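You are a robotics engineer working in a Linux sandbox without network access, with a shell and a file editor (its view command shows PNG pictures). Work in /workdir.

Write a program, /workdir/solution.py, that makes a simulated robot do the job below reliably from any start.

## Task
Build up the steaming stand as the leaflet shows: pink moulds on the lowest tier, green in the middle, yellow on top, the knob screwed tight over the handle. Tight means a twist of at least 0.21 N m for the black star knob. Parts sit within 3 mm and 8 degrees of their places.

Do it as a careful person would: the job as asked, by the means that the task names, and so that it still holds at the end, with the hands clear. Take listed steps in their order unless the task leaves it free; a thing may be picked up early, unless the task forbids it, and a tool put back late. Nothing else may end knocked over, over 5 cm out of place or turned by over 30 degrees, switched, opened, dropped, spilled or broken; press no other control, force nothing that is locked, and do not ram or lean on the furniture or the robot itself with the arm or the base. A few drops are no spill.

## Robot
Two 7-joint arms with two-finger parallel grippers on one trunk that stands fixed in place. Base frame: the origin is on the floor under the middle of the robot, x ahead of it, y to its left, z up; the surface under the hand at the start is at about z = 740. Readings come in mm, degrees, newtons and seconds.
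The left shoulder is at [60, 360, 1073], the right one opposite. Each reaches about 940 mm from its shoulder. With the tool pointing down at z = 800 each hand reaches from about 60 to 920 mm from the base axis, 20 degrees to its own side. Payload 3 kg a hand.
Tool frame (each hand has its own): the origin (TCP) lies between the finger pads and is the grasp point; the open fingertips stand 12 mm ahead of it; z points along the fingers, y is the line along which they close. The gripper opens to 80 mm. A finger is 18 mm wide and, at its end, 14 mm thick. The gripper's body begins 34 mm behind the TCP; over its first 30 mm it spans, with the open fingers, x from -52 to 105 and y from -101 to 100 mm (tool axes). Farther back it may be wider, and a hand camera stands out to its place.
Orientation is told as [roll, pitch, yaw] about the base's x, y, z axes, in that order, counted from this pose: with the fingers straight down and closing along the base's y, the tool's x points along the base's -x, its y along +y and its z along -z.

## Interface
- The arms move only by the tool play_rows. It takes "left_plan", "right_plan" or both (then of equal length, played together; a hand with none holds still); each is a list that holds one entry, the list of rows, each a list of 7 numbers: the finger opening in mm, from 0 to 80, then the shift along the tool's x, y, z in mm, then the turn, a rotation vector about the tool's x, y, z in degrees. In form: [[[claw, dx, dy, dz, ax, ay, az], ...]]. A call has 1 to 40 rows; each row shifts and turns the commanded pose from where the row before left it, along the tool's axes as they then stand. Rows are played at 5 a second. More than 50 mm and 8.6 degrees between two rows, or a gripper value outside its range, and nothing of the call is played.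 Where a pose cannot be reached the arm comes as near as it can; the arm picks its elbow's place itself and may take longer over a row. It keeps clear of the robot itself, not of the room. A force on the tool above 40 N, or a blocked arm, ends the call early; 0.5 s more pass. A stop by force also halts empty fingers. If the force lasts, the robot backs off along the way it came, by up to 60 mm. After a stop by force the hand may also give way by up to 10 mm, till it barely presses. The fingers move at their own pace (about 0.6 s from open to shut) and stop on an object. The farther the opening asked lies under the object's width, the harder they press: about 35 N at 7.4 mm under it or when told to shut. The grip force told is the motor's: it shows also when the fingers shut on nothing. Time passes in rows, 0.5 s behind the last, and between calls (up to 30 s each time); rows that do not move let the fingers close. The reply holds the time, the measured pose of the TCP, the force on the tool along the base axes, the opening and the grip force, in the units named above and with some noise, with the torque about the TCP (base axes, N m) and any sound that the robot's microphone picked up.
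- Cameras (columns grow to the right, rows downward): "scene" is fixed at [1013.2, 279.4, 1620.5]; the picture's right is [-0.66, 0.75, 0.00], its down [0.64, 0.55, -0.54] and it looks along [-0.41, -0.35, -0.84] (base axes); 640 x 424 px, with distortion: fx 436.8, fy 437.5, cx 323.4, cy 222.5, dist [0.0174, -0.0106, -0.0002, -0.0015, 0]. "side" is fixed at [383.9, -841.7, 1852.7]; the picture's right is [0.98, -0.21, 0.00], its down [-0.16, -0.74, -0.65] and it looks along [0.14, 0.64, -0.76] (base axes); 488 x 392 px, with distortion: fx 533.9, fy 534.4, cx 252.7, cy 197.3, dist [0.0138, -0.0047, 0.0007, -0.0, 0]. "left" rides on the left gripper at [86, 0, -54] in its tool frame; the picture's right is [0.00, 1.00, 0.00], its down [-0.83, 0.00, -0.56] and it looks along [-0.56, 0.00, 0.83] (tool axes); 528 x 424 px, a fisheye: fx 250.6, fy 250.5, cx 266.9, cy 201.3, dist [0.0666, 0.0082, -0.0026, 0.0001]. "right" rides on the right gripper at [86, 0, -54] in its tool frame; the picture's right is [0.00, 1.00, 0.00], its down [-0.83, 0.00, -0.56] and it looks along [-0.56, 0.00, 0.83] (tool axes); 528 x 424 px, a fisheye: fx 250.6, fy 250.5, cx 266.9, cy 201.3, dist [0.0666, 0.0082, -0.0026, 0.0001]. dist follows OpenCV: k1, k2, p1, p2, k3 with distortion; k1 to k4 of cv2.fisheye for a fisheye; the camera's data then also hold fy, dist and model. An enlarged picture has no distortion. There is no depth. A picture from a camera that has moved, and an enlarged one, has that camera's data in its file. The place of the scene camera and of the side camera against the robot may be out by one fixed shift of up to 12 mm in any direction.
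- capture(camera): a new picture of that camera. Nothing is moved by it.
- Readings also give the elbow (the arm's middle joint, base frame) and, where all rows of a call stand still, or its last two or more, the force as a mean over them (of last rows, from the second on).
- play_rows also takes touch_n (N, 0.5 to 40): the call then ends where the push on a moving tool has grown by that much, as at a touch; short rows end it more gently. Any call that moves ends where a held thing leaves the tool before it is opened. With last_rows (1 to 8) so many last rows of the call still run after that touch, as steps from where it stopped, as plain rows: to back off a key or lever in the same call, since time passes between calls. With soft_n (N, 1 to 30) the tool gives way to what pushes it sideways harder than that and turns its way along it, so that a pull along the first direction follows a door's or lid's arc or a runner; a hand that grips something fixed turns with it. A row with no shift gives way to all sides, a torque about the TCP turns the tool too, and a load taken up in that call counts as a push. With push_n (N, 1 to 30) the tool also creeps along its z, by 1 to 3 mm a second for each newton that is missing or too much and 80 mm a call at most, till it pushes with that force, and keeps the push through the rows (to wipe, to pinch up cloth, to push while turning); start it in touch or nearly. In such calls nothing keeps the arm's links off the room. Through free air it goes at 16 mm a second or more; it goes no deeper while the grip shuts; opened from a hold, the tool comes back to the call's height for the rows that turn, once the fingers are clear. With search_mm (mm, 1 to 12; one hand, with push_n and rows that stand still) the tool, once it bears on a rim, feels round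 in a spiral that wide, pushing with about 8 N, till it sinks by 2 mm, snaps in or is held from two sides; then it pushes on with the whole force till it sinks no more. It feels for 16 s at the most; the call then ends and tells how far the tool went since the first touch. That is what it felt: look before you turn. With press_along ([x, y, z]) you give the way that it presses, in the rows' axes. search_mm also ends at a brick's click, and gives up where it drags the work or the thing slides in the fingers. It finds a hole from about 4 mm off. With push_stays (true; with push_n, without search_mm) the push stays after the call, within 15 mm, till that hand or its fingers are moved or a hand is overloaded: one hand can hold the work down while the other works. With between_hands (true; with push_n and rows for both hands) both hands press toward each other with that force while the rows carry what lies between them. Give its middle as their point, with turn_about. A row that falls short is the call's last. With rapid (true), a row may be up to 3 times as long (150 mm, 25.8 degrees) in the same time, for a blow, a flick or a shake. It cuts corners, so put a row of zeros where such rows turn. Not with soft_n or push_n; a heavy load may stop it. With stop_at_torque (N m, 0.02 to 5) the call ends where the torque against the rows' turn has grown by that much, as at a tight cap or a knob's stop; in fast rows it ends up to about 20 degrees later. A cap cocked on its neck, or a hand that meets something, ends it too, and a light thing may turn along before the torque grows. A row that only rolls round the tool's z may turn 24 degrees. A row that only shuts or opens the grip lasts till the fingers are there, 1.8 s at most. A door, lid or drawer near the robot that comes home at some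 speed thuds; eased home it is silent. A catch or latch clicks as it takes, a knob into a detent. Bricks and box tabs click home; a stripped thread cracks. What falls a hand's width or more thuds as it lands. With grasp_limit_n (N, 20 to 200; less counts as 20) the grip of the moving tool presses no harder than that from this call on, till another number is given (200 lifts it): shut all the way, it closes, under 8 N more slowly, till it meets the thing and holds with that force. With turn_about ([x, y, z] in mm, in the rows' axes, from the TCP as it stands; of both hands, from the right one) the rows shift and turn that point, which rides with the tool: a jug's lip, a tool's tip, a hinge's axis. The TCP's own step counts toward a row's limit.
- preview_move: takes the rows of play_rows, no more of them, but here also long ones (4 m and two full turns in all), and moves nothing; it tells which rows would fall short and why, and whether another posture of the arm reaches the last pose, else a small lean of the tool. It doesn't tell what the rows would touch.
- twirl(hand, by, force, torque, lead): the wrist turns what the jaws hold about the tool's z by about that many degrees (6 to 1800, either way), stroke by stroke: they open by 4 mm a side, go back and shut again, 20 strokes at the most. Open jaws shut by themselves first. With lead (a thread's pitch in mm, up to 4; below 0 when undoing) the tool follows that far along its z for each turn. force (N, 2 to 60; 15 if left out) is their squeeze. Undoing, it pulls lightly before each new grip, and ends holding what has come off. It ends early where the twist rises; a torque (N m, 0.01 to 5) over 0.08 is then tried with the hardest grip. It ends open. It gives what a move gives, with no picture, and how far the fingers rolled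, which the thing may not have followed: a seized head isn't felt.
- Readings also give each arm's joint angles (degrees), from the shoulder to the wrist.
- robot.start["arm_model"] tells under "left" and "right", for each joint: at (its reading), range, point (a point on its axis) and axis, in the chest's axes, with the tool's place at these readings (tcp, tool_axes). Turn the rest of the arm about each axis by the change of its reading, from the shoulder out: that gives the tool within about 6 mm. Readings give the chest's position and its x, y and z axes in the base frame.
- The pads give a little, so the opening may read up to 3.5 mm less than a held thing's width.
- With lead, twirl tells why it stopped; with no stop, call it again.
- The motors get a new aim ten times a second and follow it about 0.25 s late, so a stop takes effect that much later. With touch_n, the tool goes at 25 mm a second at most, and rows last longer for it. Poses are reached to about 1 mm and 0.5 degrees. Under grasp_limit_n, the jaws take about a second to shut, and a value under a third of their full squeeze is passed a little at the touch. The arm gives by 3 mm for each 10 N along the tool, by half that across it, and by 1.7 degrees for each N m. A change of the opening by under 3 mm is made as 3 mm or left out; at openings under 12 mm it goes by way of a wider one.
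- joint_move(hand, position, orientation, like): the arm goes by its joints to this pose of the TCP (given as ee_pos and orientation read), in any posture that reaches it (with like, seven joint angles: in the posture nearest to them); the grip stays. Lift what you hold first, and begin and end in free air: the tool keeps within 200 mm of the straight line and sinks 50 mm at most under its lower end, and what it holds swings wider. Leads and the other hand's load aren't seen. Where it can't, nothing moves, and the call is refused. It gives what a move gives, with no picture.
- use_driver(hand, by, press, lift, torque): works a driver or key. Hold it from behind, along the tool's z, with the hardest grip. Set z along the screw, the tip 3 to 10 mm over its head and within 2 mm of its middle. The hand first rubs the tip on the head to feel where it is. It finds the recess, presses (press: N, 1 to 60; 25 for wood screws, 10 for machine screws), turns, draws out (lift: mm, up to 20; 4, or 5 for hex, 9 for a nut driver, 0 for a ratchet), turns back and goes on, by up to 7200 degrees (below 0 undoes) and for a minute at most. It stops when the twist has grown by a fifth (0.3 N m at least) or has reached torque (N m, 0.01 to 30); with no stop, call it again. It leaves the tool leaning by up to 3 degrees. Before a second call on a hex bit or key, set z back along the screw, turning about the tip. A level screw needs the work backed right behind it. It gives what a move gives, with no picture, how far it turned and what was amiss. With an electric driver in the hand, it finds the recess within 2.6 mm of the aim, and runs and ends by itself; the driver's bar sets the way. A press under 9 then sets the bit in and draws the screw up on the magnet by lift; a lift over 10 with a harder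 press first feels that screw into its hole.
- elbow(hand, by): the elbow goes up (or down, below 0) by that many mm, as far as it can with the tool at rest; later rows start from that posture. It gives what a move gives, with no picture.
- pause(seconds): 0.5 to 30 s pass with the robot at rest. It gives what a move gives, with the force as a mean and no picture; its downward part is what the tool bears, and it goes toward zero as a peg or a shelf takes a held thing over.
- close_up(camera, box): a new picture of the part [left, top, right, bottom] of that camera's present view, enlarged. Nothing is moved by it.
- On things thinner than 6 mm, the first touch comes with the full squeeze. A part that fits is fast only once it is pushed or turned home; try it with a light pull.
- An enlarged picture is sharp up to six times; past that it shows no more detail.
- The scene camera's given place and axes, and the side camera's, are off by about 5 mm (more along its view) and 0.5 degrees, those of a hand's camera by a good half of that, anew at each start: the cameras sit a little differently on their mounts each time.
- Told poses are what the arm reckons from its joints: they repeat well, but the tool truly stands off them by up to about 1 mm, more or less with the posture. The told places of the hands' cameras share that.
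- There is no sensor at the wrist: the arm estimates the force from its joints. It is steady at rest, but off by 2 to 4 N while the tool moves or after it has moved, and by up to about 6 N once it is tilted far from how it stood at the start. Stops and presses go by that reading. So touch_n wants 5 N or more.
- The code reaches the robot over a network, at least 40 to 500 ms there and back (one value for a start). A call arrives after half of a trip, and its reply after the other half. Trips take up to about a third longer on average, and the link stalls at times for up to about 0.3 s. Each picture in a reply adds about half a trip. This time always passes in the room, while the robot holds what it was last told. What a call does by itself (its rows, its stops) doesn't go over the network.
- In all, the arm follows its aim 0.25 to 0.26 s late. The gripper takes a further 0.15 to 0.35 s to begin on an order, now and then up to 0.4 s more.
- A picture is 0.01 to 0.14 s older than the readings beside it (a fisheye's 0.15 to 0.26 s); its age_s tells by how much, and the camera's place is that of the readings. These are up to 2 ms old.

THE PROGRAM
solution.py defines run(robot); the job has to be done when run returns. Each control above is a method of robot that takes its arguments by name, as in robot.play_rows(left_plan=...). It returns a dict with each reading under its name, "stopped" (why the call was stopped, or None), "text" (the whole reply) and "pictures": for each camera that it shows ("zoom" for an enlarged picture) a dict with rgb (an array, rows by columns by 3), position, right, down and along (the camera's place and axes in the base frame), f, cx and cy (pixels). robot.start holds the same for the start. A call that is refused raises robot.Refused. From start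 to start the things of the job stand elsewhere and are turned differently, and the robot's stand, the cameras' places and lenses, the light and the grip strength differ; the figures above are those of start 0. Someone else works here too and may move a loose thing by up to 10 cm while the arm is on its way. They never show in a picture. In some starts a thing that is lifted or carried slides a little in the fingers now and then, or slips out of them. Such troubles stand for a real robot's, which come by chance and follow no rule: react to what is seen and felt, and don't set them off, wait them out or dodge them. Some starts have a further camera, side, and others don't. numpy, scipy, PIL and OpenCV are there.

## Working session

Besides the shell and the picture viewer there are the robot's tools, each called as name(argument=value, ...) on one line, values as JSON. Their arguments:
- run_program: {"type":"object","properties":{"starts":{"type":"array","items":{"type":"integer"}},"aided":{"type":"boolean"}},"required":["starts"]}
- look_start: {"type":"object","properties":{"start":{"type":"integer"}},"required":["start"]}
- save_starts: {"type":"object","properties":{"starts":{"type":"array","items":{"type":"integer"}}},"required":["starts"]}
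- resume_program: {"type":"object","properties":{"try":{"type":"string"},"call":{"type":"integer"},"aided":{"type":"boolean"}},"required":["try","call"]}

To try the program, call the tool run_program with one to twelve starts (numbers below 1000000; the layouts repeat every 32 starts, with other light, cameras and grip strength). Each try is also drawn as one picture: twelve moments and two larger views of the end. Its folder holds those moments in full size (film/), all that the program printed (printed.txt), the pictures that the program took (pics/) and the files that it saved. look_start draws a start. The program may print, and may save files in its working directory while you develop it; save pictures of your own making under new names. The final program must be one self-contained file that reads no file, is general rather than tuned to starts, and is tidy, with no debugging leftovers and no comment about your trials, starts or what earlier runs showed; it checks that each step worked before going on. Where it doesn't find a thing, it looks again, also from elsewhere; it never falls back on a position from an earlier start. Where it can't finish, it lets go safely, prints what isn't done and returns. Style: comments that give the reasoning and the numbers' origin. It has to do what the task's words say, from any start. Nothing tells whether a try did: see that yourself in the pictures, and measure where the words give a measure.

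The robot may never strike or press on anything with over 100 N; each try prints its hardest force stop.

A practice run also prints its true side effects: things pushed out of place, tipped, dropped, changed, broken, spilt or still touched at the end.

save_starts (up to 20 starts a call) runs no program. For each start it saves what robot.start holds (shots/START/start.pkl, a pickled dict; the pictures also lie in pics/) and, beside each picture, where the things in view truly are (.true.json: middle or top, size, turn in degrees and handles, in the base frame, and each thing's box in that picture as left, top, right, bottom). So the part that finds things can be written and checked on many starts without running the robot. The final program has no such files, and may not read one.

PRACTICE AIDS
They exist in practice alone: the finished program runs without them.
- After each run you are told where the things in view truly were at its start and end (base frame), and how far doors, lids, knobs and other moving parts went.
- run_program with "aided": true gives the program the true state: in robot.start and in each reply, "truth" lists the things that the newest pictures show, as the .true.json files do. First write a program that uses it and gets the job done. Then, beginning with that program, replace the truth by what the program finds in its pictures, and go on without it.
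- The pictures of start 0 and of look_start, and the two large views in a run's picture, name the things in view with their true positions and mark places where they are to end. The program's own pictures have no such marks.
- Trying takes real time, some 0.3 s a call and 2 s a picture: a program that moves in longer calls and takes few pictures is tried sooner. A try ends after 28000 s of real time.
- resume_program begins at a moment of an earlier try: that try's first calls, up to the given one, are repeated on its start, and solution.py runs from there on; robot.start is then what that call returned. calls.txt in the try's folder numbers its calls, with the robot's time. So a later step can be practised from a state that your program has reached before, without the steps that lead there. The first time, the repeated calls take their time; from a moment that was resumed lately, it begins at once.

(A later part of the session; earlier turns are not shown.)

```bash
cd /workdir; for s in 8 9; do grep -E 'TRUTH|PRINT' runs/025_start$s/log.txt | sed -e 's/; pink.*//' | paste - - | cut -c1-130 | uniq -f8 -c | tail -4; done; grep -n -E 'TRUTH steaming stand base \[755' runs/025_start8/log.txt | head -1 | cut -c1-20;  grep -n -E 'TRUTH steaming stand base \[73' runs/025_start9/log.txt | head -1 | cut -c1-20; grep -n -E 'TRUTH steaming stand base' runs/025_start8/log.txt | cut -c1-50;  grep -n -E 'TRUTH steaming stand base' runs/025_start9/log.txt | cut -c1-50 | tail -8
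```

```text
      1 PRINT Setback: the stand is no longer where it was seen.	TRUTH steaming stand base [755, -18, 837] t0
      2 PRINT Setback: the stand cannot be found.	TRUTH steaming stand base [755, -18, 837] t0
      1 PRINT Setback: the stand is no longer where it was seen.	TRUTH steaming stand base [755, -18, 837] t0
      1 PRINT Not done, because the stand is no longer where it was seen. Still to go on: 1 x yellow mould, 1 x handle, 1 x knob.	TRUTH st
      1 PRINT Setback: the stand cannot be found.	TRUTH steaming stand base [716, -18, 837] t0
      1 PRINT Setback: the stand is no longer where it was seen.	TRUTH steaming stand base [716, -18, 837] t0
      1 PRINT Setback: the stand is no longer where it was seen.	TRUTH steaming stand base [742, -14, 837] t0
      1 PRINT Not done, because the stand is no longer where it was seen. Still to go on: 1 x yellow mould, 1 x handle, 1 x knob.	TRUTH st
649:TRUTH steaming s
899:TRUTH steaming s
194:TRUTH steaming stand base [723, -23, 837] t0; 
241:TRUTH steaming stand base [723, -23, 837] t0; 
267:TRUTH steaming stand base [723, -23, 837] t0; 
391:TRUTH steaming stand base [723, -23, 837] t0; 
413:TRUTH steaming stand base [723, -23, 837] t0; 
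446:TRUTH steaming stand base [723, -23, 837] t0; 
495:TRUTH steaming stand base [723, -23, 837] t0; 
581:TRUTH steaming stand base [723, -23, 837] t0; 
614:TRUTH steaming stand base [723, -23, 837] t0; 
649:TRUTH steaming stand base [755, -18, 837] t0; 
733:TRUTH steaming stand base [755, -18, 837] t0; 
814:TRUTH steaming stand base [755, -18, 837] t0; 
860:TRUTH steaming stand base [755, -18, 837] t0; 
871:TRUTH steaming stand base [755, -18, 837] t0; 
556:TRUTH steaming stand base [712, -16, 837] t0; 
596:TRUTH steaming stand base [716, -18, 837] t0; 
631:TRUTH steaming stand base [716, -18, 837] t0; 
692:TRUTH steaming stand base [716, -18, 837] t0; 
780:TRUTH steaming stand base [716, -18, 837] t0; 
835:TRUTH steaming stand base [716, -18, 837] t0; 
887:TRUTH steaming stand base [742, -14, 837] t0; 
899:TRUTH steaming stand base [736, -11, 837] t0; 
```

```bash
cd /workdir; wc -l dev/src/*.py dev/tails/*.py; cat dev/src/10_parts.py; cat dev/build.sh
```

```text
   92 dev/src/10_parts.py
  337 dev/src/20_motion.py
  401 dev/src/30_vision.py
  605 dev/src/40_job.py
  107 dev/tails/debug.py
   33 dev/tails/gather.py
   14 dev/tails/t2.py
   16 dev/tails/t3.py
   17 dev/tails/t4.py
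 1622 total
"""Builds up the steaming stand in the leaflet's order.

Four pink moulds, a tier, four green moulds, a tier, four yellow moulds, the handle, the knob.
Every part is found in the hand cameras' pictures, looked at again just before it is gripped,
measured in the fingers just before it is set down, and checked once it is let go.
Units are mm, degrees and newtons; places are in the robot's base frame.
"""
from dataclasses import dataclass, field, replace

import cv2
import numpy as np
from scipy.optimize import least_squares, linear_sum_assignment
from scipy.spatial.transform import Rotation

# ---------------------------------------------------------------------------------------------
# The parts. Sizes are measured from enlarged pictures; heights count from a part's underside.
# ---------------------------------------------------------------------------------------------
TABLE = 740.0
WORKSPACE = ((240, -620), (970, 620))  # the corners of the part of the table that the hands can work on
COLOURS = ("pink", "green", "yellow")  # lowest tier first

MOULD_R, MOULD_H, MOULD_FOOT = 27.0, 26.0, 9.0  # the foot hangs through the ring
RING_IN, RING_OUT, RING_H = 22.9, 31.0, 3.0
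RINGS = 40.0 * np.array([[1, 1], [-1, 1], [-1, -1], [1, -1]])  # on the square post's diagonals
SEATS = np.c_[RINGS, np.full(4, RING_H - MOULD_FOOT)]  # of the moulds on a tier
HUB_R, HUB_H, HOLE = 11.0, 46.0, 11.2
FOOT_R, FOOT_H, LOWEST_TIER = 70.0, 12.0, 28.0  # the lowest tier is fixed to the stand
POST, POST_TOP, STUD_R, STUD_TOP, PITCH = 10.0, 179.0, 4.0, 195.0, 1.25
HANDLE_L, HANDLE_W, HANDLE_H, HANDLE_R = 110.0, 17.7, 13.4, 12.8
KNOB_R, KNOB_H, KNOB_LOBES, KNOB_COLLAR = 16.0, 19.9, 8, 6.7
THREAD = 7.6  # the knob sinks over the stud by itself, all but this last part of its way


def turn(x=0.0, y=0.0, z=0.0):
    """The rotation matrix of a rotation vector in degrees."""
    return Rotation.from_rotvec([x, y, z], degrees=True).as_matrix()


def wrap(angle, period=360.0):
    return (angle + period / 2) % period - period / 2


def circle(radius, z, count, centre=(0.0, 0.0)):
    angle = np.arange(count) * 2 * np.pi / count
    return np.stack([centre[0] + radius * np.cos(angle), centre[1] + radius * np.sin(angle),
                     np.full(count, float(z))], -1)


@dataclass(eq=False)
class Thing:
    """A part: its kind, the middle of its underside and its axes (columns)."""
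    kind: str
    at: np.ndarray
    axes: np.ndarray = field(default_factory=lambda: np.eye(3))
    colour: str = ""

    @property
    def name(self):
        return f"{self.colour} {self.kind}".strip()

    @property
    def yaw(self):
        return np.degrees(np.arctan2(self.axes[1, 0], self.axes[0, 0]))

    @property
    def lean(self):
        return np.degrees(np.arccos(np.clip(self.axes[2, 2], -1, 1)))

    def points(self, local):
        return self.at + np.asarray(local, float) @ self.axes.T

    def moved(self, at=None, axes=None):
        return replace(self, at=self.at if at is None else np.array(at, float),
                       axes=self.axes if axes is None else axes)

    def cylinders(self):
        """The part as upright cylinders, rows of x, y, radius, bottom, top."""
        local = np.array(SOLIDS[self.kind])
        low = self.points(np.c_[local[:, :2], local[:, 3]])
        high = self.points(np.c_[local[:, :2], local[:, 4]])
        rise = local[:, 2] * np.sin(np.radians(self.lean))
        return np.c_[(low + high)[:, :2] / 2, local[:, 2],
                     np.minimum(low, high)[:, 2] - rise, np.maximum(low, high)[:, 2] + rise]


SOLIDS = {
    "mould": [(0, 0, MOULD_R, MOULD_FOOT, MOULD_H), (0, 0, RING_IN - 1, 0, MOULD_FOOT)],
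    "tier": [(0, 0, HUB_R, 0, HUB_H)] + [(x, y, RING_OUT, 0, RING_H) for x, y in RINGS],
    "post": [(0, 0, FOOT_R, 0, FOOT_H), (0, 0, POST / 2 ** 0.5, 0, POST_TOP), (0, 0, STUD_R, 0, STUD_TOP)],
    "handle": [(x, 0, HANDLE_R, 0, HANDLE_H) for x in (-46, -30, -15, 0, 15, 30, 46)],
    "knob": [(0, 0, KNOB_R, 0, KNOB_H)],
}
#!/bin/bash
# build.sh [tails...]
cd /workdir
cat dev/src/*.py > dev/core.py
cp dev/core.py solution.py
for t in "$@"; do cat dev/tails/$t.py >> solution.py; done
python3 -c "import ast;ast.parse(open('solution.py').read())" && wc -l solution.py
```

```bash
cd /workdir; cat dev/src/20_motion.py
```

```text
# ---------------------------------------------------------------------------------------------
# The hand and the arm. A pose is [x, y, z, yaw, tilt]: yaw is the bearing of the tool's x (the
# camera's side), counted on through full turns; tilt leans the fingertips toward that bearing,
# so that the camera rises. The fingers always close along a level line.
# ---------------------------------------------------------------------------------------------
def tool_axes(pose):
    yaw, tilt = np.radians(pose[..., 3]), np.radians(pose[..., 4])
    c, s, ct, st = np.cos(yaw), np.sin(yaw), np.cos(tilt), np.sin(tilt)
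    return np.stack([np.stack([c * ct, s * ct, st], -1), np.stack([s, -c, 0 * c], -1),
                     np.stack([c * st, s * st, -ct], -1)], -1)


def raised(pose, height):
    return pose + np.array([0, 0, height, 0, 0])


def still(count):
    return np.zeros((count, 6))


def rolls(angle, step=22.5):
    """The rows that roll the tool about its z, clockwise as seen from behind it."""
    count = int(abs(angle) / step) + 1
    return np.tile([0, 0, 0, 0, 0, angle / count], (count, 1))


def hand_boxes(opening):
    """The hand as boxes in tool axes, each [lowest corner, highest corner]."""
    half = opening / 2
    boxes = [[(-20, -101, -50), (20, 101, -34)],    # face of the palm
             [(-26, -101, -112), (26, 101, -50)],   # rest of the palm
             [(-52, -20, -84), (-26, 20, -46)],     # box on its back
             [(76, -15, -88), (110, 15, -48)],      # camera
             [(26, -10, -98), (80, 10, -70)],       # its bracket
             [(-28, -92, -160), (28, 92, -112)]]    # the last link's grip
    # A finger is 14 mm thick at the pad and flares to 25 mm at the palm.
    for width, thick, back, front in ((9, 14, -6, 12), (10, 20, -18, -6), (12, 26, -34, -18)):
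        boxes.append([(-width, half, back), (width, half + thick, front)])
        boxes.append([(-width, -half - thick, back), (width, -half, front)])
    return np.array(boxes, float)


def hand_skin(opening):
    """Points on the hand's boxes, so close together that the post cannot pass between them."""
    skin = []
    for low, high in hand_boxes(opening):
        spacing = np.where(high - low > 100, 13.0, 17.0)
        ticks = [np.linspace(a, b, int(np.ceil((b - a) / s)) + 1) for a, b, s in zip(low, high, spacing)]
        grid = np.stack(np.meshgrid(*ticks), -1).reshape(-1, 3)
        skin.append(grid[((grid == low) | (grid == high)).any(1)])
    return np.vstack(skin)


class Linkage:
    """The arm's kinematics, for many postures at once."""

    def __init__(self, model, chest):
        self.home = np.array(model["at"])
        self.range = np.array(model["range"])
        self.pivots = np.array(model["point"]) + chest
        self.spins = np.array(model["axis"]) / np.linalg.norm(model["axis"], axis=1, keepdims=True)
        self.tcp = np.array(model["tcp"]) + chest
        self.inward = -np.sign(self.pivots[0, 1] * self.spins[5, 1])
        self.axes = Rotation.from_matrix(np.array(model["tool_axes"]).T).as_matrix()

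    def forward(self, joints):
        rotation, shift = np.tile(np.eye(3), (len(joints), 1, 1)), np.zeros((len(joints), 3))
        pivots, spins = [], []
        for pivot, spin, angle in zip(self.pivots, self.spins, np.radians(joints - self.home).T):
            pivots.append(rotation @ pivot + shift)
            spins.append(rotation @ spin)
            cross = np.cross(np.eye(3), spin)
            rotation = rotation @ (np.eye(3) + np.sin(angle)[:, None, None] * cross
                                   + (1 - np.cos(angle))[:, None, None] * (cross @ cross))
            shift = pivots[-1] - rotation @ pivot
        return rotation @ self.tcp + shift, rotation @ self.axes, np.stack(pivots, 1), np.stack(spins, 1)

    def step(self, joints, poses):
        """One step toward the poses with the least joint motion, which is how the arm itself moves."""
        tcp, axes, pivots, spins = self.forward(joints)
        jacobian = np.concatenate([np.cross(spins, tcp[:, None] - pivots) / 1000, spins], 2)
        twist = np.cross(axes, tool_axes(poses), axis=1).sum(2) / 2
        error = np.c_[(poses[:, :3] - tcp) / 1000, twist]
        weights = np.linalg.solve(jacobian.transpose(0, 2, 1) @ jacobian + 1e-4 * np.eye(6), error[..., None])
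        return joints + np.degrees(jacobian @ weights)[..., 0].clip(-40, 40)

    def follow(self, joints, paths):
        """The postures along each path of poses, and each path's least distance to a joint's limit."""
        joints = np.tile(joints, (len(paths), 1))
        postures, slack = [], np.full(len(paths), np.inf)
        for poses in paths.transpose(1, 0, 2):
            joints = self.step(self.step(joints, poses), poses)
            postures.append(joints)
            room = np.minimum(joints - self.range[:, 0], self.range[:, 1] - joints).min(1)
            # The elbow is straight at 27 degrees, where the arm stalls; at a wrist bend of 0 the
            # forearm would have to spin.
            slack = np.minimum.reduce([slack, room, joints[:, 3] - 35, joints[:, 5] + 3])
        missed = np.linalg.norm(self.forward(joints)[0] - paths[:, -1, :3], axis=1) > 3
        return np.stack(postures, 1), np.where(missed, -np.inf, slack)

    def balls(self, joints):
        """The wrist and the forearm as balls: middles and radii, with 10 mm to spare."""
        tcp, axes, pivots, spins = self.forward(joints)
        elbow, wrist, across = pivots[:, 3], pivots[:, 5], spins[:, 5]
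        balls = [(tcp - back * axes[:, :, 2], radius) for back, radius in ((140, 46), (175, 54), (215, 58))]
        # The forearm meets the wrist in a bow that reaches 125 mm toward the robot's middle.
        bow = ((0, 0, 60), (0, 40, 58), (0, 80, 58), (0.15, 85, 54), (0.3, 85, 54), (0.45, 55, 65),
               (0.6, 15, 75), (0.8, 0, 75), (1, 0, 80))
        balls += [(wrist + share * (elbow - wrist) + side * self.inward * across, radius)
                  for share, side, radius in bow]
        return np.stack([middle for middle, _ in balls], 1), np.array([radius for _, radius in balls], float)


def clearance(points, radii, cylinders):
    """For each set of balls, the least gap to the cylinders, taken as solid down to the table."""
    points, gap = points.astype(np.float32), np.full(len(points), np.inf)
    for x, y, radius, _, top in cylinders.astype(np.float32):
        out = np.sqrt((points[..., 0] - x) ** 2 + (points[..., 1] - y) ** 2) - radius
        up = points[..., 2] - top
        distance = np.sqrt(out.clip(0) ** 2 + up.clip(0) ** 2) + np.maximum(out, up).clip(None, 0)
        gap = np.minimum(gap, (distance - radii).min(1))
    return gap


class Blocked(Exception):
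    """A step did not go as planned; the parts have to be looked at anew."""


class Hand:
    """One arm: where it is, how it moves, and what its camera sees."""
    MARGIN = 3.0   # least gap between the hand and a part
    SLACK = 6.0    # least distance to a joint's limit, twice the error of the predicted posture

    def __init__(self, robot, side):
        self.robot, self.side = robot, side
        self.sign = 1.0 if side == "left" else -1.0
        self.arm = Linkage(robot.start["arm_model"][side], np.array(robot.start["chest position"]))
        self.claw = 80.0
        self.held = None          # the held part, in tool axes
        self.mount = np.zeros(6)  # how the camera truly sits, against its told place
        self.bias = 0.0           # by how much the arm tells its place too high
        self.read(robot.start)
        self.home = self.pose.copy()
        self.lens = robot.start["pictures"][side]
        self.eye = self.axes.T @ (self.lens["position"] - self.pose[:3])
        self.eye_axes = self.axes.T @ np.stack([self.lens[k] for k in ("right", "down", "along")], 1)
        # Most of the first picture's upper half is bare table.
        self.brown = np.median(chroma(self.lens["rgb"])[30:260, 90:-90], axis=(0, 1))
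        self.rest = np.array([380.0, 500.0 * self.sign, 1050.0, 180.0, 0.0])

    def read(self, reply):
        self.joints = np.array(reply[f"{self.side}_joint angles"])
        self.width = reply[f"{self.side}_gripper_width"]
        self.force = np.array(reply[f"{self.side}_force"])
        self.twist = reply[f"{self.side}_moment"][2]
        turned = Rotation.from_euler("xyz", reply[f"{self.side}_orientation"], degrees=True)
        self.axes = turned.as_matrix() @ np.diag([-1.0, 1.0, -1.0])
        # The last joint tells in which full turn the yaw lies.
        about = 180 + self.arm.spins[6, 2] * (self.joints[6] - self.arm.home[6])
        yaw = np.degrees(np.arctan2(self.axes[0, 1], -self.axes[1, 1]))
        tilt = np.degrees(np.arctan2(self.axes[2, 0], -self.axes[2, 2]))
        self.pose = np.r_[reply[f"{self.side}_ee_pos"], about + wrap(yaw - about), tilt]
        self.pose[2] -= self.bias

    def play(self, rows, **options):
        """Plays the rows; returns why they were stopped, or None."""
        for first in range(0, len(rows), 40):
            plan = [[self.claw, *map(float, row)] for row in rows[first:first + 40]]
            reply = self.robot.play_rows(**{f"{self.side}_plan": [plan]}, **options)
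            self.read(reply)
            # No part is thinner than 17 mm.
            if self.held and ("left the tool" in (reply["stopped"] or "") or self.width < 10):
                name, self.held = self.held.name, None
                raise Blocked(f"the {name} slipped out of the fingers")
            if reply["stopped"]:
                return reply["stopped"]
        return None

    def move(self, *goals, step=45.0, **options):
        """Goes straight from pose to pose, with a still row at each, so that no corner is cut."""
        poses = [self.pose]
        for goal in goals:
            change = goal - poses[-1]
            count = max(np.linalg.norm(change[:3]) / step, np.hypot(*change[3:]) / 8, 0.1)
            poses += [*np.linspace(poses[-1], goal, int(np.ceil(count)) + 1)[1:], goal]
        poses = np.array(poses)
        axes = tool_axes(poses)
        axes[0] = self.axes
        back = axes[:-1].transpose(0, 2, 1)
        shifts = (back @ np.diff(poses[:, :3], axis=0)[..., None])[..., 0]
        turns = Rotation.from_matrix(back @ axes[1:]).as_rotvec(degrees=True)
        return self.play(np.c_[shifts, turns], **options)

    def ease(self):
        """Ends a push, which would otherwise plunge the hand as soon as the fingers open."""
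        self.play(still(6), push_n=1, press_along=self.down)

    @property
    def down(self):
        return [float(-x) for x in self.axes[2]]

    def mean_twist(self, **options):
        """The torque against 16 degrees of clockwise roll. One reading is off by 0.1 N m, anew after each move."""
        readings = []
        for _ in range(8):
            self.play(rolls(2), **options)
            readings.append(self.twist)
        return np.mean(readings)

    def roll_room(self):
        """How far the last joint can turn the upright tool: clockwise and counter-clockwise, from above."""
        room = np.abs(self.arm.range[6] - self.joints[6])
        return room if self.arm.spins[6, 2] > 0 else room[::-1]

    def grip(self, opening):
        self.claw = float(opening)
        self.play(still(1))
        self.play(still(1))

    def carried(self, pose=None):
        """The held part in the base frame, now or with the hand at that pose."""
        at, axes = (self.pose[:3], self.axes) if pose is None else (pose[:3], tool_axes(pose))
        return self.held.moved(at + axes @ self.held.at, axes @ self.held.axes)

    def hold(self, thing):
        self.held = thing.moved(self.axes.T @ (thing.at - self.pose[:3]), self.axes.T @ thing.axes)

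    def poses_for(self, held, place, period):
        """The poses that bring a part, held so, upright to that place, in any of its turns by period."""
        tilt = np.degrees(np.arctan2(held.axes[0, 2], -held.axes[2, 2]))
        twist = held.moved(axes=tool_axes(np.array([0, 0, 0, 0, tilt])) @ held.axes).yaw
        yaws = place.yaw - twist + period * np.arange(-720 // period, 900 // period)
        yaws = yaws[np.abs(yaws - (180 - 75 * self.sign)) <= 200]  # the last joint's range, and the arm's swing
        poses = np.c_[np.zeros((len(yaws), 3)), yaws, np.full(len(yaws), tilt)]
        poses[:, :3] = place.at - tool_axes(poses) @ held.at
        return poses

    def nearest(self, poses):
        return poses[np.abs(poses[:, 3] - self.pose[3]).argmin()]

    def gaps(self, poses, postures, skin, obstacles):
        """The least gap of hand and arm to the obstacles, for each pose."""
        points = poses[:, None, :3] + skin @ tool_axes(poses).transpose(0, 2, 1)
        balls, radii = self.arm.balls(postures)
        low, high = points.min((0, 1)), points.max((0, 1))
        beside = np.maximum(low[:2] - obstacles[:, :2], obstacles[:, :2] - high[:2]).clip(0)
        near = (np.hypot(*beside.T) < obstacles[:, 2] + 20) & (obstacles[:, 4] > low[2] - 20)
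        return np.minimum.reduce([clearance(points, 0.0, obstacles[near]), clearance(balls, radii, obstacles),
                                  (balls[..., 2] - radii).min(1) - TABLE,
                                  points[:, skin[:, 2] < -20, 2].min(1) - TABLE])

    def yaws(self, step=15.0):
        """The yaws that the last joint's range allows, give or take the arm's own bearing."""
        return 180 - self.sign * np.arange(-120, 271, step)

    def rate(self, poses, opening, obstacles):
        """A mark for each pose, higher with more room around the hand and in the joints; -inf if unfit."""
        paths = np.linspace(self.home, poses, 13, axis=1)[:, 1:]
        postures, slack = self.arm.follow(self.arm.home, paths)
        marks, fit = np.full(len(poses), -np.inf), slack > self.SLACK + 2
        if fit.any():
            # The fingertips are meant to come close to what the part stands on.
            tips = (poses[:, 2] - 12 * np.cos(np.radians(poses[:, 4])) - 9 * np.sin(np.radians(poses[:, 4]))).min()
            gap = self.gaps(poses[fit], postures[fit, -1], hand_skin(opening), obstacles[obstacles[:, 4] > tips + 2])
            marks[fit] = np.where(gap > self.MARGIN, gap.clip(None, 12) + 0.4 * slack[fit].clip(None, 25), -np.inf)
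        return marks

    def route(self, goal, then, obstacles):
        """A free way to the goal, as up, across and down, from which the arm can go on to `then`; or None."""
        skin = hand_skin(max(self.width, self.claw))
        if self.held:
            outline = [circle(r, z, 12, (x, y)) for x, y, r, z, _ in SOLIDS[self.held.kind]]
            skin = np.vstack([skin, self.held.points(np.vstack(outline))])
        lowest = min(self.pose[2], goal[2])
        heights = np.unique(np.r_[lowest, max(self.pose[2], goal[2]), np.arange(810, 1081, 30)].clip(lowest))
        # A long turn may need the arm to draw in on the way, and an empty hand to stand up.
        height, inward = (a.ravel() for a in np.meshgrid(heights, (0.0, 0.15, 0.3, 0.45)))
        ways = np.tile([self.pose, (self.pose + goal) / 2, goal], (len(height), 1, 1))
        ways[:, 1, :2] += inward[:, None] * (self.arm.pivots[0, :2] - ways[:, 1, :2])
        ways[:, 1, 4] *= 1 if self.held else 1 - 2 * inward
        ways[..., 2] = np.maximum(ways[..., 2], height[:, None])
        change = np.abs(np.diff(ways, axis=1))
        count = int(max(np.linalg.norm(change[..., :2], axis=2).max() / 20, change[..., 3:].max() / 8)) + 2
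        across = np.concatenate([np.linspace(ways[:, k], ways[:, k + 1], count, axis=1) for k in (0, 1)], 1)
        paths = np.concatenate([np.linspace(self.pose, ways[:, 0], 6, axis=1), across,
                                np.linspace(ways[:, 2], goal, 6, axis=1),
                                np.tile(np.linspace(goal, then, 4), (len(ways), 1, 1))], 1)
        postures, slack = self.arm.follow(self.joints, paths)
        least = min(self.SLACK, self.arm.follow(self.joints, self.pose[None, None])[1][0] - 2)
        # Low and straight is best, as long as the joints have room.
        for k in np.argsort(0.02 * height + 12 * inward - slack.clip(None, 22)):
            if slack[k] > least:
                gaps = self.gaps(across[k], postures[k, 6:-10], skin, obstacles)
                # On the way 15 mm are kept; near its ends no more than the ends themselves leave.
                edge = np.minimum(np.arange(len(gaps)), np.arange(len(gaps))[::-1])
                if (gaps > np.where(edge < 2, self.MARGIN, 15.0)).all():
                    straight = abs(ways[k, 1] - ways[k, [0, 2]].mean(0)).max() < 1
                    return [*ways[k, ::2 if straight else 1], goal]
        return None

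    def travel(self, way):
        stopped = self.move(*[pose for pose, last in zip(way, [self.pose] + way) if np.abs(pose - last).max() > 0.05])
        if stopped:
            raise Blocked(f"the {self.side} arm was stopped on its way: {stopped}")

    def go(self, poses, marks, obstacles, then=None):
        """Travels to the best of the marked poses that has a free way; False if none has."""
        for k in np.argsort(-marks)[:20]:
            way = np.isfinite(marks[k]) and self.route(poses[k], (poses if then is None else then)[k], obstacles)
            if way:
                self.travel(way)
                return True
        return False

    def face(self, point, distance, obstacles, yaw, tilt):
        """Brings the camera to look at the point, from about that distance and with about that yaw and tilt."""
        poses = np.array([[0, 0, 0, y, t] for t in (0, 15, 25, 35, 45) for y in self.yaws(20)], float)
        # 25 degrees off the tool's z is the middle of the view that the fingers leave free.
        sight = np.array([-np.sin(np.radians(25)), 0, np.cos(np.radians(25))])
        poses[:, :3] = point - tool_axes(poses) @ (self.eye + distance * sight)
        marks = self.rate(poses, 80, obstacles) - 0.15 * abs(poses[:, 3] - yaw) - 0.4 * abs(poses[:, 4] - tilt)
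        return self.go(poses, marks, obstacles)

    def look(self, points=None):
        """A picture of the hand's camera; with points, an enlarged one of the part that holds them."""
        if points is None:
            return View(self.robot.capture(camera=self.side)["pictures"][self.side], self)
        lens = View(self.lens, self)
        lens.told = self.pose[:3] + self.axes @ self.eye, self.axes @ self.eye_axes
        pixels = lens.project(points)
        middle, half = (pixels.min(0) + pixels.max(0)) / 2, max(np.ptp(pixels, axis=0).max() / 2 + 6, 44)
        size = np.array(lens.rgb.shape[1::-1])
        low = (middle - half).clip(0, size - 40)
        box = [*map(int, low), *map(int, (middle + half).clip(low + 40, size))]
        return View(self.robot.close_up(camera=self.side, box=box)["pictures"]["zoom"], self)
```

```bash
cd /workdir; cat dev/src/30_vision.py
```

```text
# ---------------------------------------------------------------------------------------------
# Seeing. Colour tells roughly where a part may be; its outline, laid over the picture's edges,
# tells whether it is there and exactly how it stands.
# ---------------------------------------------------------------------------------------------
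# A part's outline is rows of: point, direction of the edge, outward normal of the wall at that
# edge, and when the edge shows clearly: always, with the wall turned away, with it facing us, or
# with the line of sight grazing it.
ALWAYS, AWAY, FACING, GRAZING = range(4)


def loop(points, shows, hollow=False):
    """The outline rows of a closed level curve that runs counter-clockwise."""
    along = np.roll(points, -1, 0) - np.roll(points, 1, 0)
    along /= np.linalg.norm(along, axis=1, keepdims=True)
    return np.c_[points, along, np.cross(along, [0, 0, -1 if hollow else 1]), np.full(len(points), shows)]


def line(start, end, count, outward=(0, 0, 0), shows=ALWAYS):
    along = np.subtract(end, start) / np.linalg.norm(np.subtract(end, start))
    return np.c_[np.linspace(start, end, count), np.tile([*along, *outward, shows], (count, 1))]


def around(rows, count):
    """The rows, repeated evenly round the part's axis."""
    spins = [turn(z=360 * k / count).T for k in range(count)]
    return np.vstack([np.c_[rows[:, :3] @ s, rows[:, 3:6] @ s, rows[:, 6:9] @ s, rows[:, 9]] for s in spins])


def wall(radius, bottom, top, count):
    """The sides of an upright cylinder."""
    return around(line((radius, 0, bottom + 1), (radius, 0, top - 1), count, (1, 0, 0), GRAZING), 60)


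def square(width, z, count):
    return around(line((width / 2, -0.38 * width, z), (width / 2, 0.38 * width, z), count), 4)


def star(radius, z):
    """The knob's lobed outline, with a lobe along x; the valleys lie 7 % deeper."""
    points = circle(radius, z, 64)
    points[:, :2] *= 0.965 + 0.035 * np.cos(np.arange(64) * 2 * np.pi * KNOB_LOBES / 64)[:, None]
    return points


def outlines():
    # A ring is so thin that its upper and lower edges blur together where its wall is in sight.
    ring = np.vstack([loop(circle(RING_OUT, RING_H, 48, RINGS[0]), AWAY),
                      loop(circle(RING_IN, RING_H, 48, RINGS[0]), AWAY, hollow=True)])
    # The bar's edges are rounded, so that its outline runs 2 mm inside its faces.
    bar = [line((16, y, z), (51, y, z), 12, (0, np.sign(y), 0), shows) for y in (-HANDLE_W / 2, HANDLE_W / 2)
           for z, shows in ((HANDLE_H - 2, AWAY), (2, FACING))]
    bar += [line((HANDLE_L / 2, -6, z), (HANDLE_L / 2, 6, z), 8, (1, 0, 0), shows)
            for z, shows in ((HANDLE_H - 2, AWAY), (2, FACING))]
    return {
        "mould": np.vstack([loop(circle(MOULD_R, MOULD_H, 72), AWAY), wall(MOULD_R, MOULD_FOOT + 1, MOULD_H, 7),
                            loop(circle(MOULD_R, MOULD_FOOT + 1, 72), FACING)]),  # above a 1 mm chamfer
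        "tier": np.vstack([around(ring[np.hypot(*ring[:, :2].T) > 27], 4), square(HOLE, HUB_H, 6),
                           loop(circle(HUB_R, HUB_H - 1, 24), AWAY)]),
        "post": np.vstack([loop(circle(STUD_R - 0.9, STUD_TOP, 32), ALWAYS), square(POST, POST_TOP, 8),
                           loop(circle(STUD_R, STUD_TOP - 1, 32), AWAY)]),
        "handle": np.vstack([around(np.vstack(bar), 2), square(HOLE - 0.3, HANDLE_H, 6),
                             loop(circle(HANDLE_R, HANDLE_H, 24), ALWAYS)]),
        "knob": np.vstack([loop(star(KNOB_R - 2, KNOB_H), ALWAYS), loop(star(KNOB_R, KNOB_H - 2.2), ALWAYS),
                           loop(star(KNOB_R, KNOB_COLLAR), FACING), loop(circle(STUD_R, KNOB_H, 24), ALWAYS)]),
    }


OUTLINES = outlines()


def chroma(rgb):
    """Red against green, and yellow against blue: logarithms of ratios, which shadows leave alone."""
    tone = np.log(cv2.GaussianBlur(rgb.astype(np.float32), (0, 0), 0.8) + 6)
    return np.dstack([tone[..., 0] - tone[..., 1], tone[..., :2].mean(2) - tone[..., 2]])


def sample(image, pixels):
    pixels = pixels.astype(np.float32)
    return cv2.remap(image, pixels[..., 0], pixels[..., 1], cv2.INTER_LINEAR, borderMode=cv2.BORDER_REPLICATE)


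def level_grid(low, high, z, step):
    x, y = np.meshgrid(*[np.arange(a, b + 1e-6, step) for a, b in zip(low, high)], indexing="ij")
    return np.dstack([x, y, np.full_like(x, z)])


class View:
    """A picture of a hand's camera, with the hand as it stood."""
    # Each material's bearing in the plane of chroma(), seen from the table's brown: middle and
    # half width. The steel parts and the black knob are both grey.
    HUES = {"pink": (-35, 32), "green": (172, 24), "yellow": (96, 24), "grey": (235, 24), "wood": (22, 38)}

    def __init__(self, picture, hand):
        self.picture, self.hand, self.rgb = picture, hand, picture["rgb"]
        self.told = (picture["position"] - np.array([0, 0, hand.bias]),
                     np.stack([picture[k] for k in ("right", "down", "along")], 1))
        self.tool = hand.pose[:3].copy(), hand.axes.copy(), hand.width
        tone = np.log(cv2.GaussianBlur(self.rgb.astype(np.float32), (0, 0), 1.0) + 12)
        # Parts differ from their background more surely in colour than in brightness.
        self.tone = 2 * tone - tone.mean(2, keepdims=True)
        self.slopes = np.gradient(self.tone, axis=(1, 0))
        tint = chroma(self.rgb) - hand.brown
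        self.strength = ((np.hypot(tint[..., 0], tint[..., 1]) - 0.07) / 0.07).clip(0, 1)
        self.hue = np.degrees(np.arctan2(tint[..., 1], tint[..., 0]))
        # The noodles' coils look like a mould's rim, so edges inside a mould's colour do not count.
        brush = cv2.getStructuringElement(cv2.MORPH_ELLIPSE, (5, 5))
        self.noodles = np.max([cv2.erode(cv2.dilate(self.cover(c), brush), brush, iterations=4) for c in COLOURS], 0)

    def camera(self, mount=None):
        mount = self.hand.mount if mount is None else mount
        return self.told[0] + self.told[1] @ mount[:3], self.told[1] @ turn(*mount[3:])

    @property
    def eye(self):
        return self.camera()[0]

    def project(self, points, mount=None):
        eye, axes = self.camera(mount)
        local = (points - eye) @ axes
        picture, off = self.picture, np.hypot(local[..., 0], local[..., 1]) + 1e-9
        if picture.get("model") == "fisheye":
            angle = np.arctan2(off, local[..., 2])
            scale = angle * np.polyval([*picture["dist"][::-1], 1], angle ** 2) / off
        else:
            scale = 1 / local[..., 2].clip(1e-3)
        focal = picture["f"], picture.get("fy", picture["f"])
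        return local[..., :2] * scale[..., None] * focal + (picture["cx"], picture["cy"])

    def shows(self, points, things=()):
        """Which points lie in the picture, hidden neither by the hand nor by the things."""
        eye, axes = self.camera()
        pixels, rays = self.project(points), eye - points
        length = np.linalg.norm(rays, axis=-1)
        seen = (pixels > 4).all(-1) & (pixels < np.array(self.rgb.shape[1::-1]) - 5).all(-1)
        seen &= -rays @ axes[:, 2] > 0.52 * length  # the fisheye's circle ends 60 degrees out
        at, tool, width = self.tool
        start, inverse = (points - at) @ tool, 1 / (rays @ tool + 1e-9)
        for low, high in hand_boxes(width)[[0, *range(-6, 0)]]:
            enter, leave = (low - start) * inverse, (high - start) * inverse
            seen &= np.minimum(enter, leave).max(-1).clip(0.02) > np.maximum(enter, leave).min(-1)
        for thing in things:
            start, way = (points - thing.at) @ thing.axes, rays @ thing.axes + 1e-9
            # Rings and the stand's foot are so flat that they hide next to nothing.
            for x, y, radius, bottom, top in (row for row in SOLIDS[thing.kind] if row[4] - row[3] > FOOT_H + 1):
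                first, last = np.sort([(z - start[..., 2]) / way[..., 2] for z in (bottom, top)], 0).clip(0, 1)
                off, level = start[..., :2] - (x, y), way[..., :2]
                nearest = (-(off * level).sum(-1) / (level ** 2).sum(-1)).clip(first, last)
                through = np.linalg.norm(off + nearest[..., None] * level, axis=-1) < radius - 0.3
                seen &= ~(through & ((last - first) * length > 2))
        return seen

    def cover(self, material):
        """How surely each pixel shows that material, 0 to 1; with None, anything but the table."""
        if material is None:
            return self.strength
        middle, half = self.HUES[material]
        return (self.strength * ((half - np.abs(wrap(self.hue - middle))) / 8 + 0.5).clip(0, 1)).astype(np.float32)

    def outline(self, things, others=None):
        """The things' edges that show from here: points and directions. With others, hidden ones are left out."""
        rows = [np.c_[t.points(o[:, :3]), o[:, 3:6] @ t.axes.T, o[:, 6:9] @ t.axes.T, o[:, 9]]
                for t in things for o in [OUTLINES[t.kind]]]
        rows = np.vstack(rows)
        rays = self.eye - rows[:, :3]
        facing = (rays * rows[:, 6:9]).sum(1) / np.linalg.norm(rays, axis=1)
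        grazing = abs(facing) < 0.053 * np.linalg.norm(np.cross(rays, rows[:, 3:6]), axis=1) / np.linalg.norm(rays, axis=1)
        rows = rows[np.choose(rows[:, 9].astype(int), [True, facing < 0.04, facing > 0.1, grazing])]
        if others is not None:
            # The cylinders that stand for a handle or a knob are too coarse to tell what they hide of it.
            rows = rows[self.shows(rows[:, :3], [*others, *(t for t in things if t.kind not in ("handle", "knob"))])]
        return rows[:, :3], rows[:, 3:6]

    def edges(self, points, along, reach):
        """Searches across the outline for edges that run like it, up to reach pixels away.

        Returns the points' pixels and normals, and for steps along each normal the offset and
        the weight of an edge (0 where there is none).
        """
        pixels = self.project(points)
        run = self.project(points + 0.05 * along) - pixels
        normals = run[:, ::-1] * (1, -1) / np.linalg.norm(run, axis=1, keepdims=True)
        steps = np.arange(-2 * int(reach) - 3, 2 * int(reach) + 4) / 2
        track = pixels[:, None] + normals[:, None] * steps[:, None]
        dx, dy = (sample(slope, track) for slope in self.slopes)
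        nx, ny = normals[:, 0, None, None], normals[:, 1, None, None]
        across, askew = np.linalg.norm(dx * nx + dy * ny, axis=2), np.linalg.norm(dx * ny - dy * nx, axis=2)
        across = cv2.GaussianBlur(across, (5, 1), 1.0)
        before, here, after = across[:, :-2], across[:, 1:-1], across[:, 2:]
        # 0.012 per pixel is about what the pictures' grain reaches.
        peak = (here > before) & (here >= after) & (here > 0.012) & (here > 1.7 * askew[:, 1:-1])
        peak &= sample(self.noodles, track[:, 1:-1]) < 0.5
        offsets = steps[1:-1] + 0.25 * (after - before) / np.where(peak, 2 * here - before - after, np.inf)
        return pixels, normals, offsets, peak * here / (here + 0.03)


def shifted(things, pivot, shift, spin):
    return [t.moved(pivot + shift + spin @ (t.at - pivot), spin @ t.axes) for t in things]


def sweep(view, things, reach, turns):
    """Slides and turns the things, as one, over the table; returns them where their outline fits best."""
    step, middle = 1.25, things[0].at
    points, _ = view.outline(things)
    z = np.median(points[:, 2])

    def flat(points):
        return (view.eye + (points - view.eye) * ((z - view.eye[2]) / (points[:, 2:] - view.eye[2])))[:, :2]

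    size = int(np.linalg.norm(flat(points) - middle[:2], axis=1).max() / step) + 8
    slide = int(reach / step)
    half = (size + slide) * step
    tone = sample(view.tone, view.project(level_grid(middle[:2] - half, middle[:2] + half, z, step)))
    dx, dy = np.gradient(tone, axis=(0, 1))
    # Doubled angles make an edge count the same whichever side is the brighter.
    field = np.dstack([(dx * dx - dy * dy).sum(2), (2 * dx * dy).sum(2)])
    field = cv2.GaussianBlur(field / ((dx * dx + dy * dy).sum(2, keepdims=True) + 0.04 ** 2), (0, 0), 0.8)
    best = (-np.inf, things)
    for angle in turns:
        turned = shifted(things, middle, 0, turn(z=angle))
        points, along = view.outline(turned)
        run = flat(points + along) - flat(points)
        double = 2 * np.arctan2(run[:, 1], run[:, 0])
        cells = np.round((flat(points) - middle[:2]) / step).astype(int).clip(-size, size) + size
        pattern = np.zeros((2 * size + 1, 2 * size + 1, 2), np.float32)
        np.add.at(pattern, tuple(cells.T), -np.c_[np.cos(double), np.sin(double)] / len(points))
        scores = cv2.matchTemplate(field, pattern, cv2.TM_CCORR)
        if scores.max() > best[0]:
            cell = np.array(np.unravel_index(scores.argmax(), scores.shape))
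            best = (scores.max(), shifted(turned, middle, np.r_[(cell - slide) * step, 0], np.eye(3)))
    return best[1]


@dataclass
class Fit:
    """Where the things are, which share of their outline has an edge under it, and how much of it is in sight."""
    things: list
    match: float = 0.0
    sight: float = 0.0
    pairs: tuple = ()  # the matched points in the first thing's axes, their pixels and their normals

    @property
    def thing(self):
        return self.things[0]


def fit(view, things, spread, others=(), bearing=0.0, play=0.3):
    """Moves the things, as one, onto the picture's edges.

    spread tells how far off they may be: along x, y, z and about x, y, z, with x at that bearing.
    An edge matches within a pixel or within play, by default the 0.3 mm that the sizes are good to.
    """
    spread, basis, moved = np.array(spread, float) + 1e-3, turn(z=bearing), np.zeros(6)
    trials = np.random.default_rng(0).uniform(-1, 1, (2500, 6))
    trials[0] = 0
    # First a search among many trial poses, which neighbouring edges cannot lead astray; then
    # least squares on the nearest edges.
    for share, scale in ((1, 0), (0.5, 0), (0.25, 0), (0, 3), (0, 2), (0, 1.4), (0, 1), (0, 1)):
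        points, along = view.outline(things, others)
        if len(points) < 12:
            return Fit(things)
        pivot = things[0].points(OUTLINES[things[0].kind][:, :3].mean(0))
        ways = [np.tile(axis, (len(points), 1)) for axis in basis.T]
        ways += [np.radians(np.cross(axis, points - pivot)) for axis in basis.T]
        flow = np.stack([view.project(points + 0.1 * way) - view.project(points) for way in ways], -1) * 10 * spread
        reach = min(share * np.abs(flow).sum(2).max() / 1.5, 120) + 2 * scale + 2
        pixels, normals, offsets, weights = view.edges(points, along, reach)
        local = (points - things[0].at) @ things[0].axes
        gain = (flow * normals[..., None]).sum(1)
        if share:
            moves = share * gain @ trials.T
            blur = max(0.22 * moves.std(), 0.8) * 2
            ramp = np.arange(-int(2 * blur), int(2 * blur) + 1)
            padded = np.pad(weights, ((0, 0), (ramp[-1], ramp[-1])))
            near = np.max([padded[:, k:k + weights.shape[1]] * np.exp(-0.5 * (r / blur) ** 2)
                           for k, r in enumerate(ramp)], 0)
            cells = np.round(2 * moves + weights.shape[1] // 2).astype(int).clip(0, weights.shape[1] - 1)
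            scores = np.take_along_axis(near, cells, 1).mean(0) - 0.01 * ((moved + share * trials) ** 2).sum(1)
            change = share * trials[scores.argmax()]
        else:
            nearest = (weights / (1 + (offsets / scale) ** 2)).argmax(1)[:, None]
            offset, weight = (np.take_along_axis(a, nearest, 1)[:, 0] for a in (offsets, weights))
            trust = weight / (1 + (offset / scale) ** 2)
            change = np.linalg.solve(gain.T @ (trust[:, None] * gain) + 4 * np.eye(6),
                                     gain.T @ (trust * offset) - 4 * moved)
        moved += change
        change *= spread
        things = shifted(things, pivot, basis @ change[:3], turn(*basis @ change[3:]))
    pixel = np.linalg.norm(pivot - view.eye) / view.picture["f"]
    hit = (weight > 0) & (np.abs(offset) < max(1.0, play / pixel))
    return Fit(things, hit.mean(), len(points) / len(view.outline(things)[0]),
               (local[hit], (pixels + offset[:, None] * normals)[hit], normals[hit]))


def solve_mount(sightings, height):
    """How a camera truly sits on its hand, from views of one tier at a known height.

    Returns the mount, how much too high the arm tells its own place, and the largest
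    disagreement that is left between the views.
    """
    first = sightings[0][1].thing

    def misses(x):
        mount, slips = x[:6], x[10:].reshape(-1, 3)
        # The mount is off by some 4 mm and 0.3 degrees, each told pose by a quarter of a millimetre.
        rows = [mount / (4, 4, 6, 0.3, 0.3, 0.3), [(x[8] - height) / 1.5], slips.ravel() / 0.25]
        for (view, found), slip in zip(sightings, slips):
            local, pixels, normals = found.pairs
            yaw = x[9] + 90 * np.round((found.thing.yaw - x[9]) / 90)
            points = x[6:9] + slip + local @ turn(z=yaw).T
            rows.append(((view.project(points, mount) - pixels) * normals).sum(1) / 2)
        return np.concatenate(rows)

    x = least_squares(misses, np.r_[np.zeros(6), first.at, first.yaw, np.zeros(3 * len(sightings))]).x
    return x[:6], x[8] - height, np.abs(x[10:]).max()


# How each part is searched for: its material, the height and radius of its patch of colour, how
# much of that patch it fills at least, how far it may lie from the patch's middle, and its turns.
LOOKS = {
    "mould": (None, 20, 24, 0.55, 12, [0]),
    "tier": ("grey", 3, 76, 0.16, 36, range(0, 90, 4)),
    "handle": ("wood", 12, 48, 0.08, 30, range(0, 180, 5)),
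    "knob": ("grey", 18, 13, 0.45, 10, range(0, 45, 9)),
}
# The least share of a part's outline that must match. The true part gives 0.7 or more.
SURE = {"mould": 0.45, "tier": 0.58, "handle": 0.55, "knob": 0.55, "post": 0.5}


def patches(view, material, z, radius, fill, known, count):
    """The middles of the best patches of that material on bare table, outside the known things."""
    step = 3.0
    grid = level_grid(view.eye[:2] - 390, view.eye[:2] + 390, z, step)
    rays = view.eye - grid
    # Seen more than 55 degrees from above, parts hide each other and their outlines flatten.
    free = view.shows(grid, known) & (np.hypot(rays[..., 0], rays[..., 1]) < 1.43 * rays[..., 2])
    cover = sample(view.cover(material), view.project(grid)) * free

    def total(image, reach):
        ticks = np.arange(-int(reach / step), int(reach / step) + 1) * step
        disc = (np.hypot(*np.meshgrid(ticks, ticks)) <= reach).astype(np.float32)
        return cv2.filter2D(image.astype(np.float32), -1, disc, borderType=cv2.BORDER_CONSTANT), disc.sum()

    inside, area = total(cover, radius)
    (near, near_area), (far, far_area) = total(cover, radius + 14), total(cover, radius + 26)
    score, middles = inside / area - 0.7 * (far - near) / (far_area - near_area), []
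    score[(grid[..., :2] < WORKSPACE[0]).any(2) | (grid[..., :2] > WORKSPACE[1]).any(2)] = -1
    while len(middles) < count and score.max() > fill:
        middles.append(grid[np.unravel_index(score.argmax(), score.shape)])
        score[np.linalg.norm(grid - middles[-1], axis=2) < 1.3 * radius + 10] = -1
    return middles


def tinted(view, thing, others=()):
    """The share of the thing's top that shows its own colour."""
    rim, _ = view.outline([thing], others)
    if thing.kind == "tier":
        top = thing.points(np.vstack([circle((RING_IN + RING_OUT) / 2, RING_H, 12, ring) for ring in RINGS]))
    else:
        middle = thing.points([0, 0, OUTLINES[thing.kind][0, 2]])
        top = middle + 0.7 * (rim - middle)
    top = top[view.shows(top, others)]
    cover = view.cover(thing.colour or LOOKS[thing.kind][0])
    return sample(cover, view.project(top)[None]).mean() if len(top) else 0.0


def find_near(view, guess, reach, others=()):
    """The part as it lies within reach of the guess, or None."""
    turns = LOOKS[guess.kind][-1]
    found = fit(view, sweep(view, [guess], reach, turns), (3, 3, 0, 0, 0, 5 * (len(turns) > 1)), others)
    sure = found.sight > 0.45 and found.match > SURE[guess.kind] and tinted(view, found.thing, others) > 0.4
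    return found.thing if sure else None


def fit_askew(view, mould, reach, others):
    """The best fit of a mould that may lean by up to 25 degrees, as when it is caught on something."""
    middle = mould.points([0, 0, MOULD_H])
    starts = [shifted([mould], middle, 0, turn(*lean)) for lean in circle(17, 0, 6)] + [sweep(view, [mould], reach, [0])]
    return max((fit(view, start, (5, 5, 5, 10, 10, 0), others, play=0.6) for start in starts), key=lambda f: f.match)


def spot(view, kind, colour, count, known):
    """Up to count parts of that kind and colour that lie upright on the table and are not yet known."""
    material, height, radius, fill, reach, _ = LOOKS[kind]
    found = []
    for middle in patches(view, colour or material, TABLE + height, radius, fill, known, count + 5):
        guess, closer = Thing(kind, np.r_[middle[:2], TABLE], colour=colour), view
        if len(found) == count or overlaps(guess, known + found):
            continue
        if kind in ("handle", "knob"):  # other things look much like these unless they are enlarged
            closer = view.hand.look(circle(radius + reach, middle[2], 12, middle))
        thing = find_near(closer, guess, reach, known)
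        if thing and not overlaps(thing, known + found):
            found.append(thing)
    return found


def overlaps(thing, others):
    """Whether the thing's middle lies within one of the others."""
    return any((np.hypot(*(c[:, :2] - thing.at[:2]).T) < c[:, 2]).any() for c in map(Thing.cylinders, others))
```

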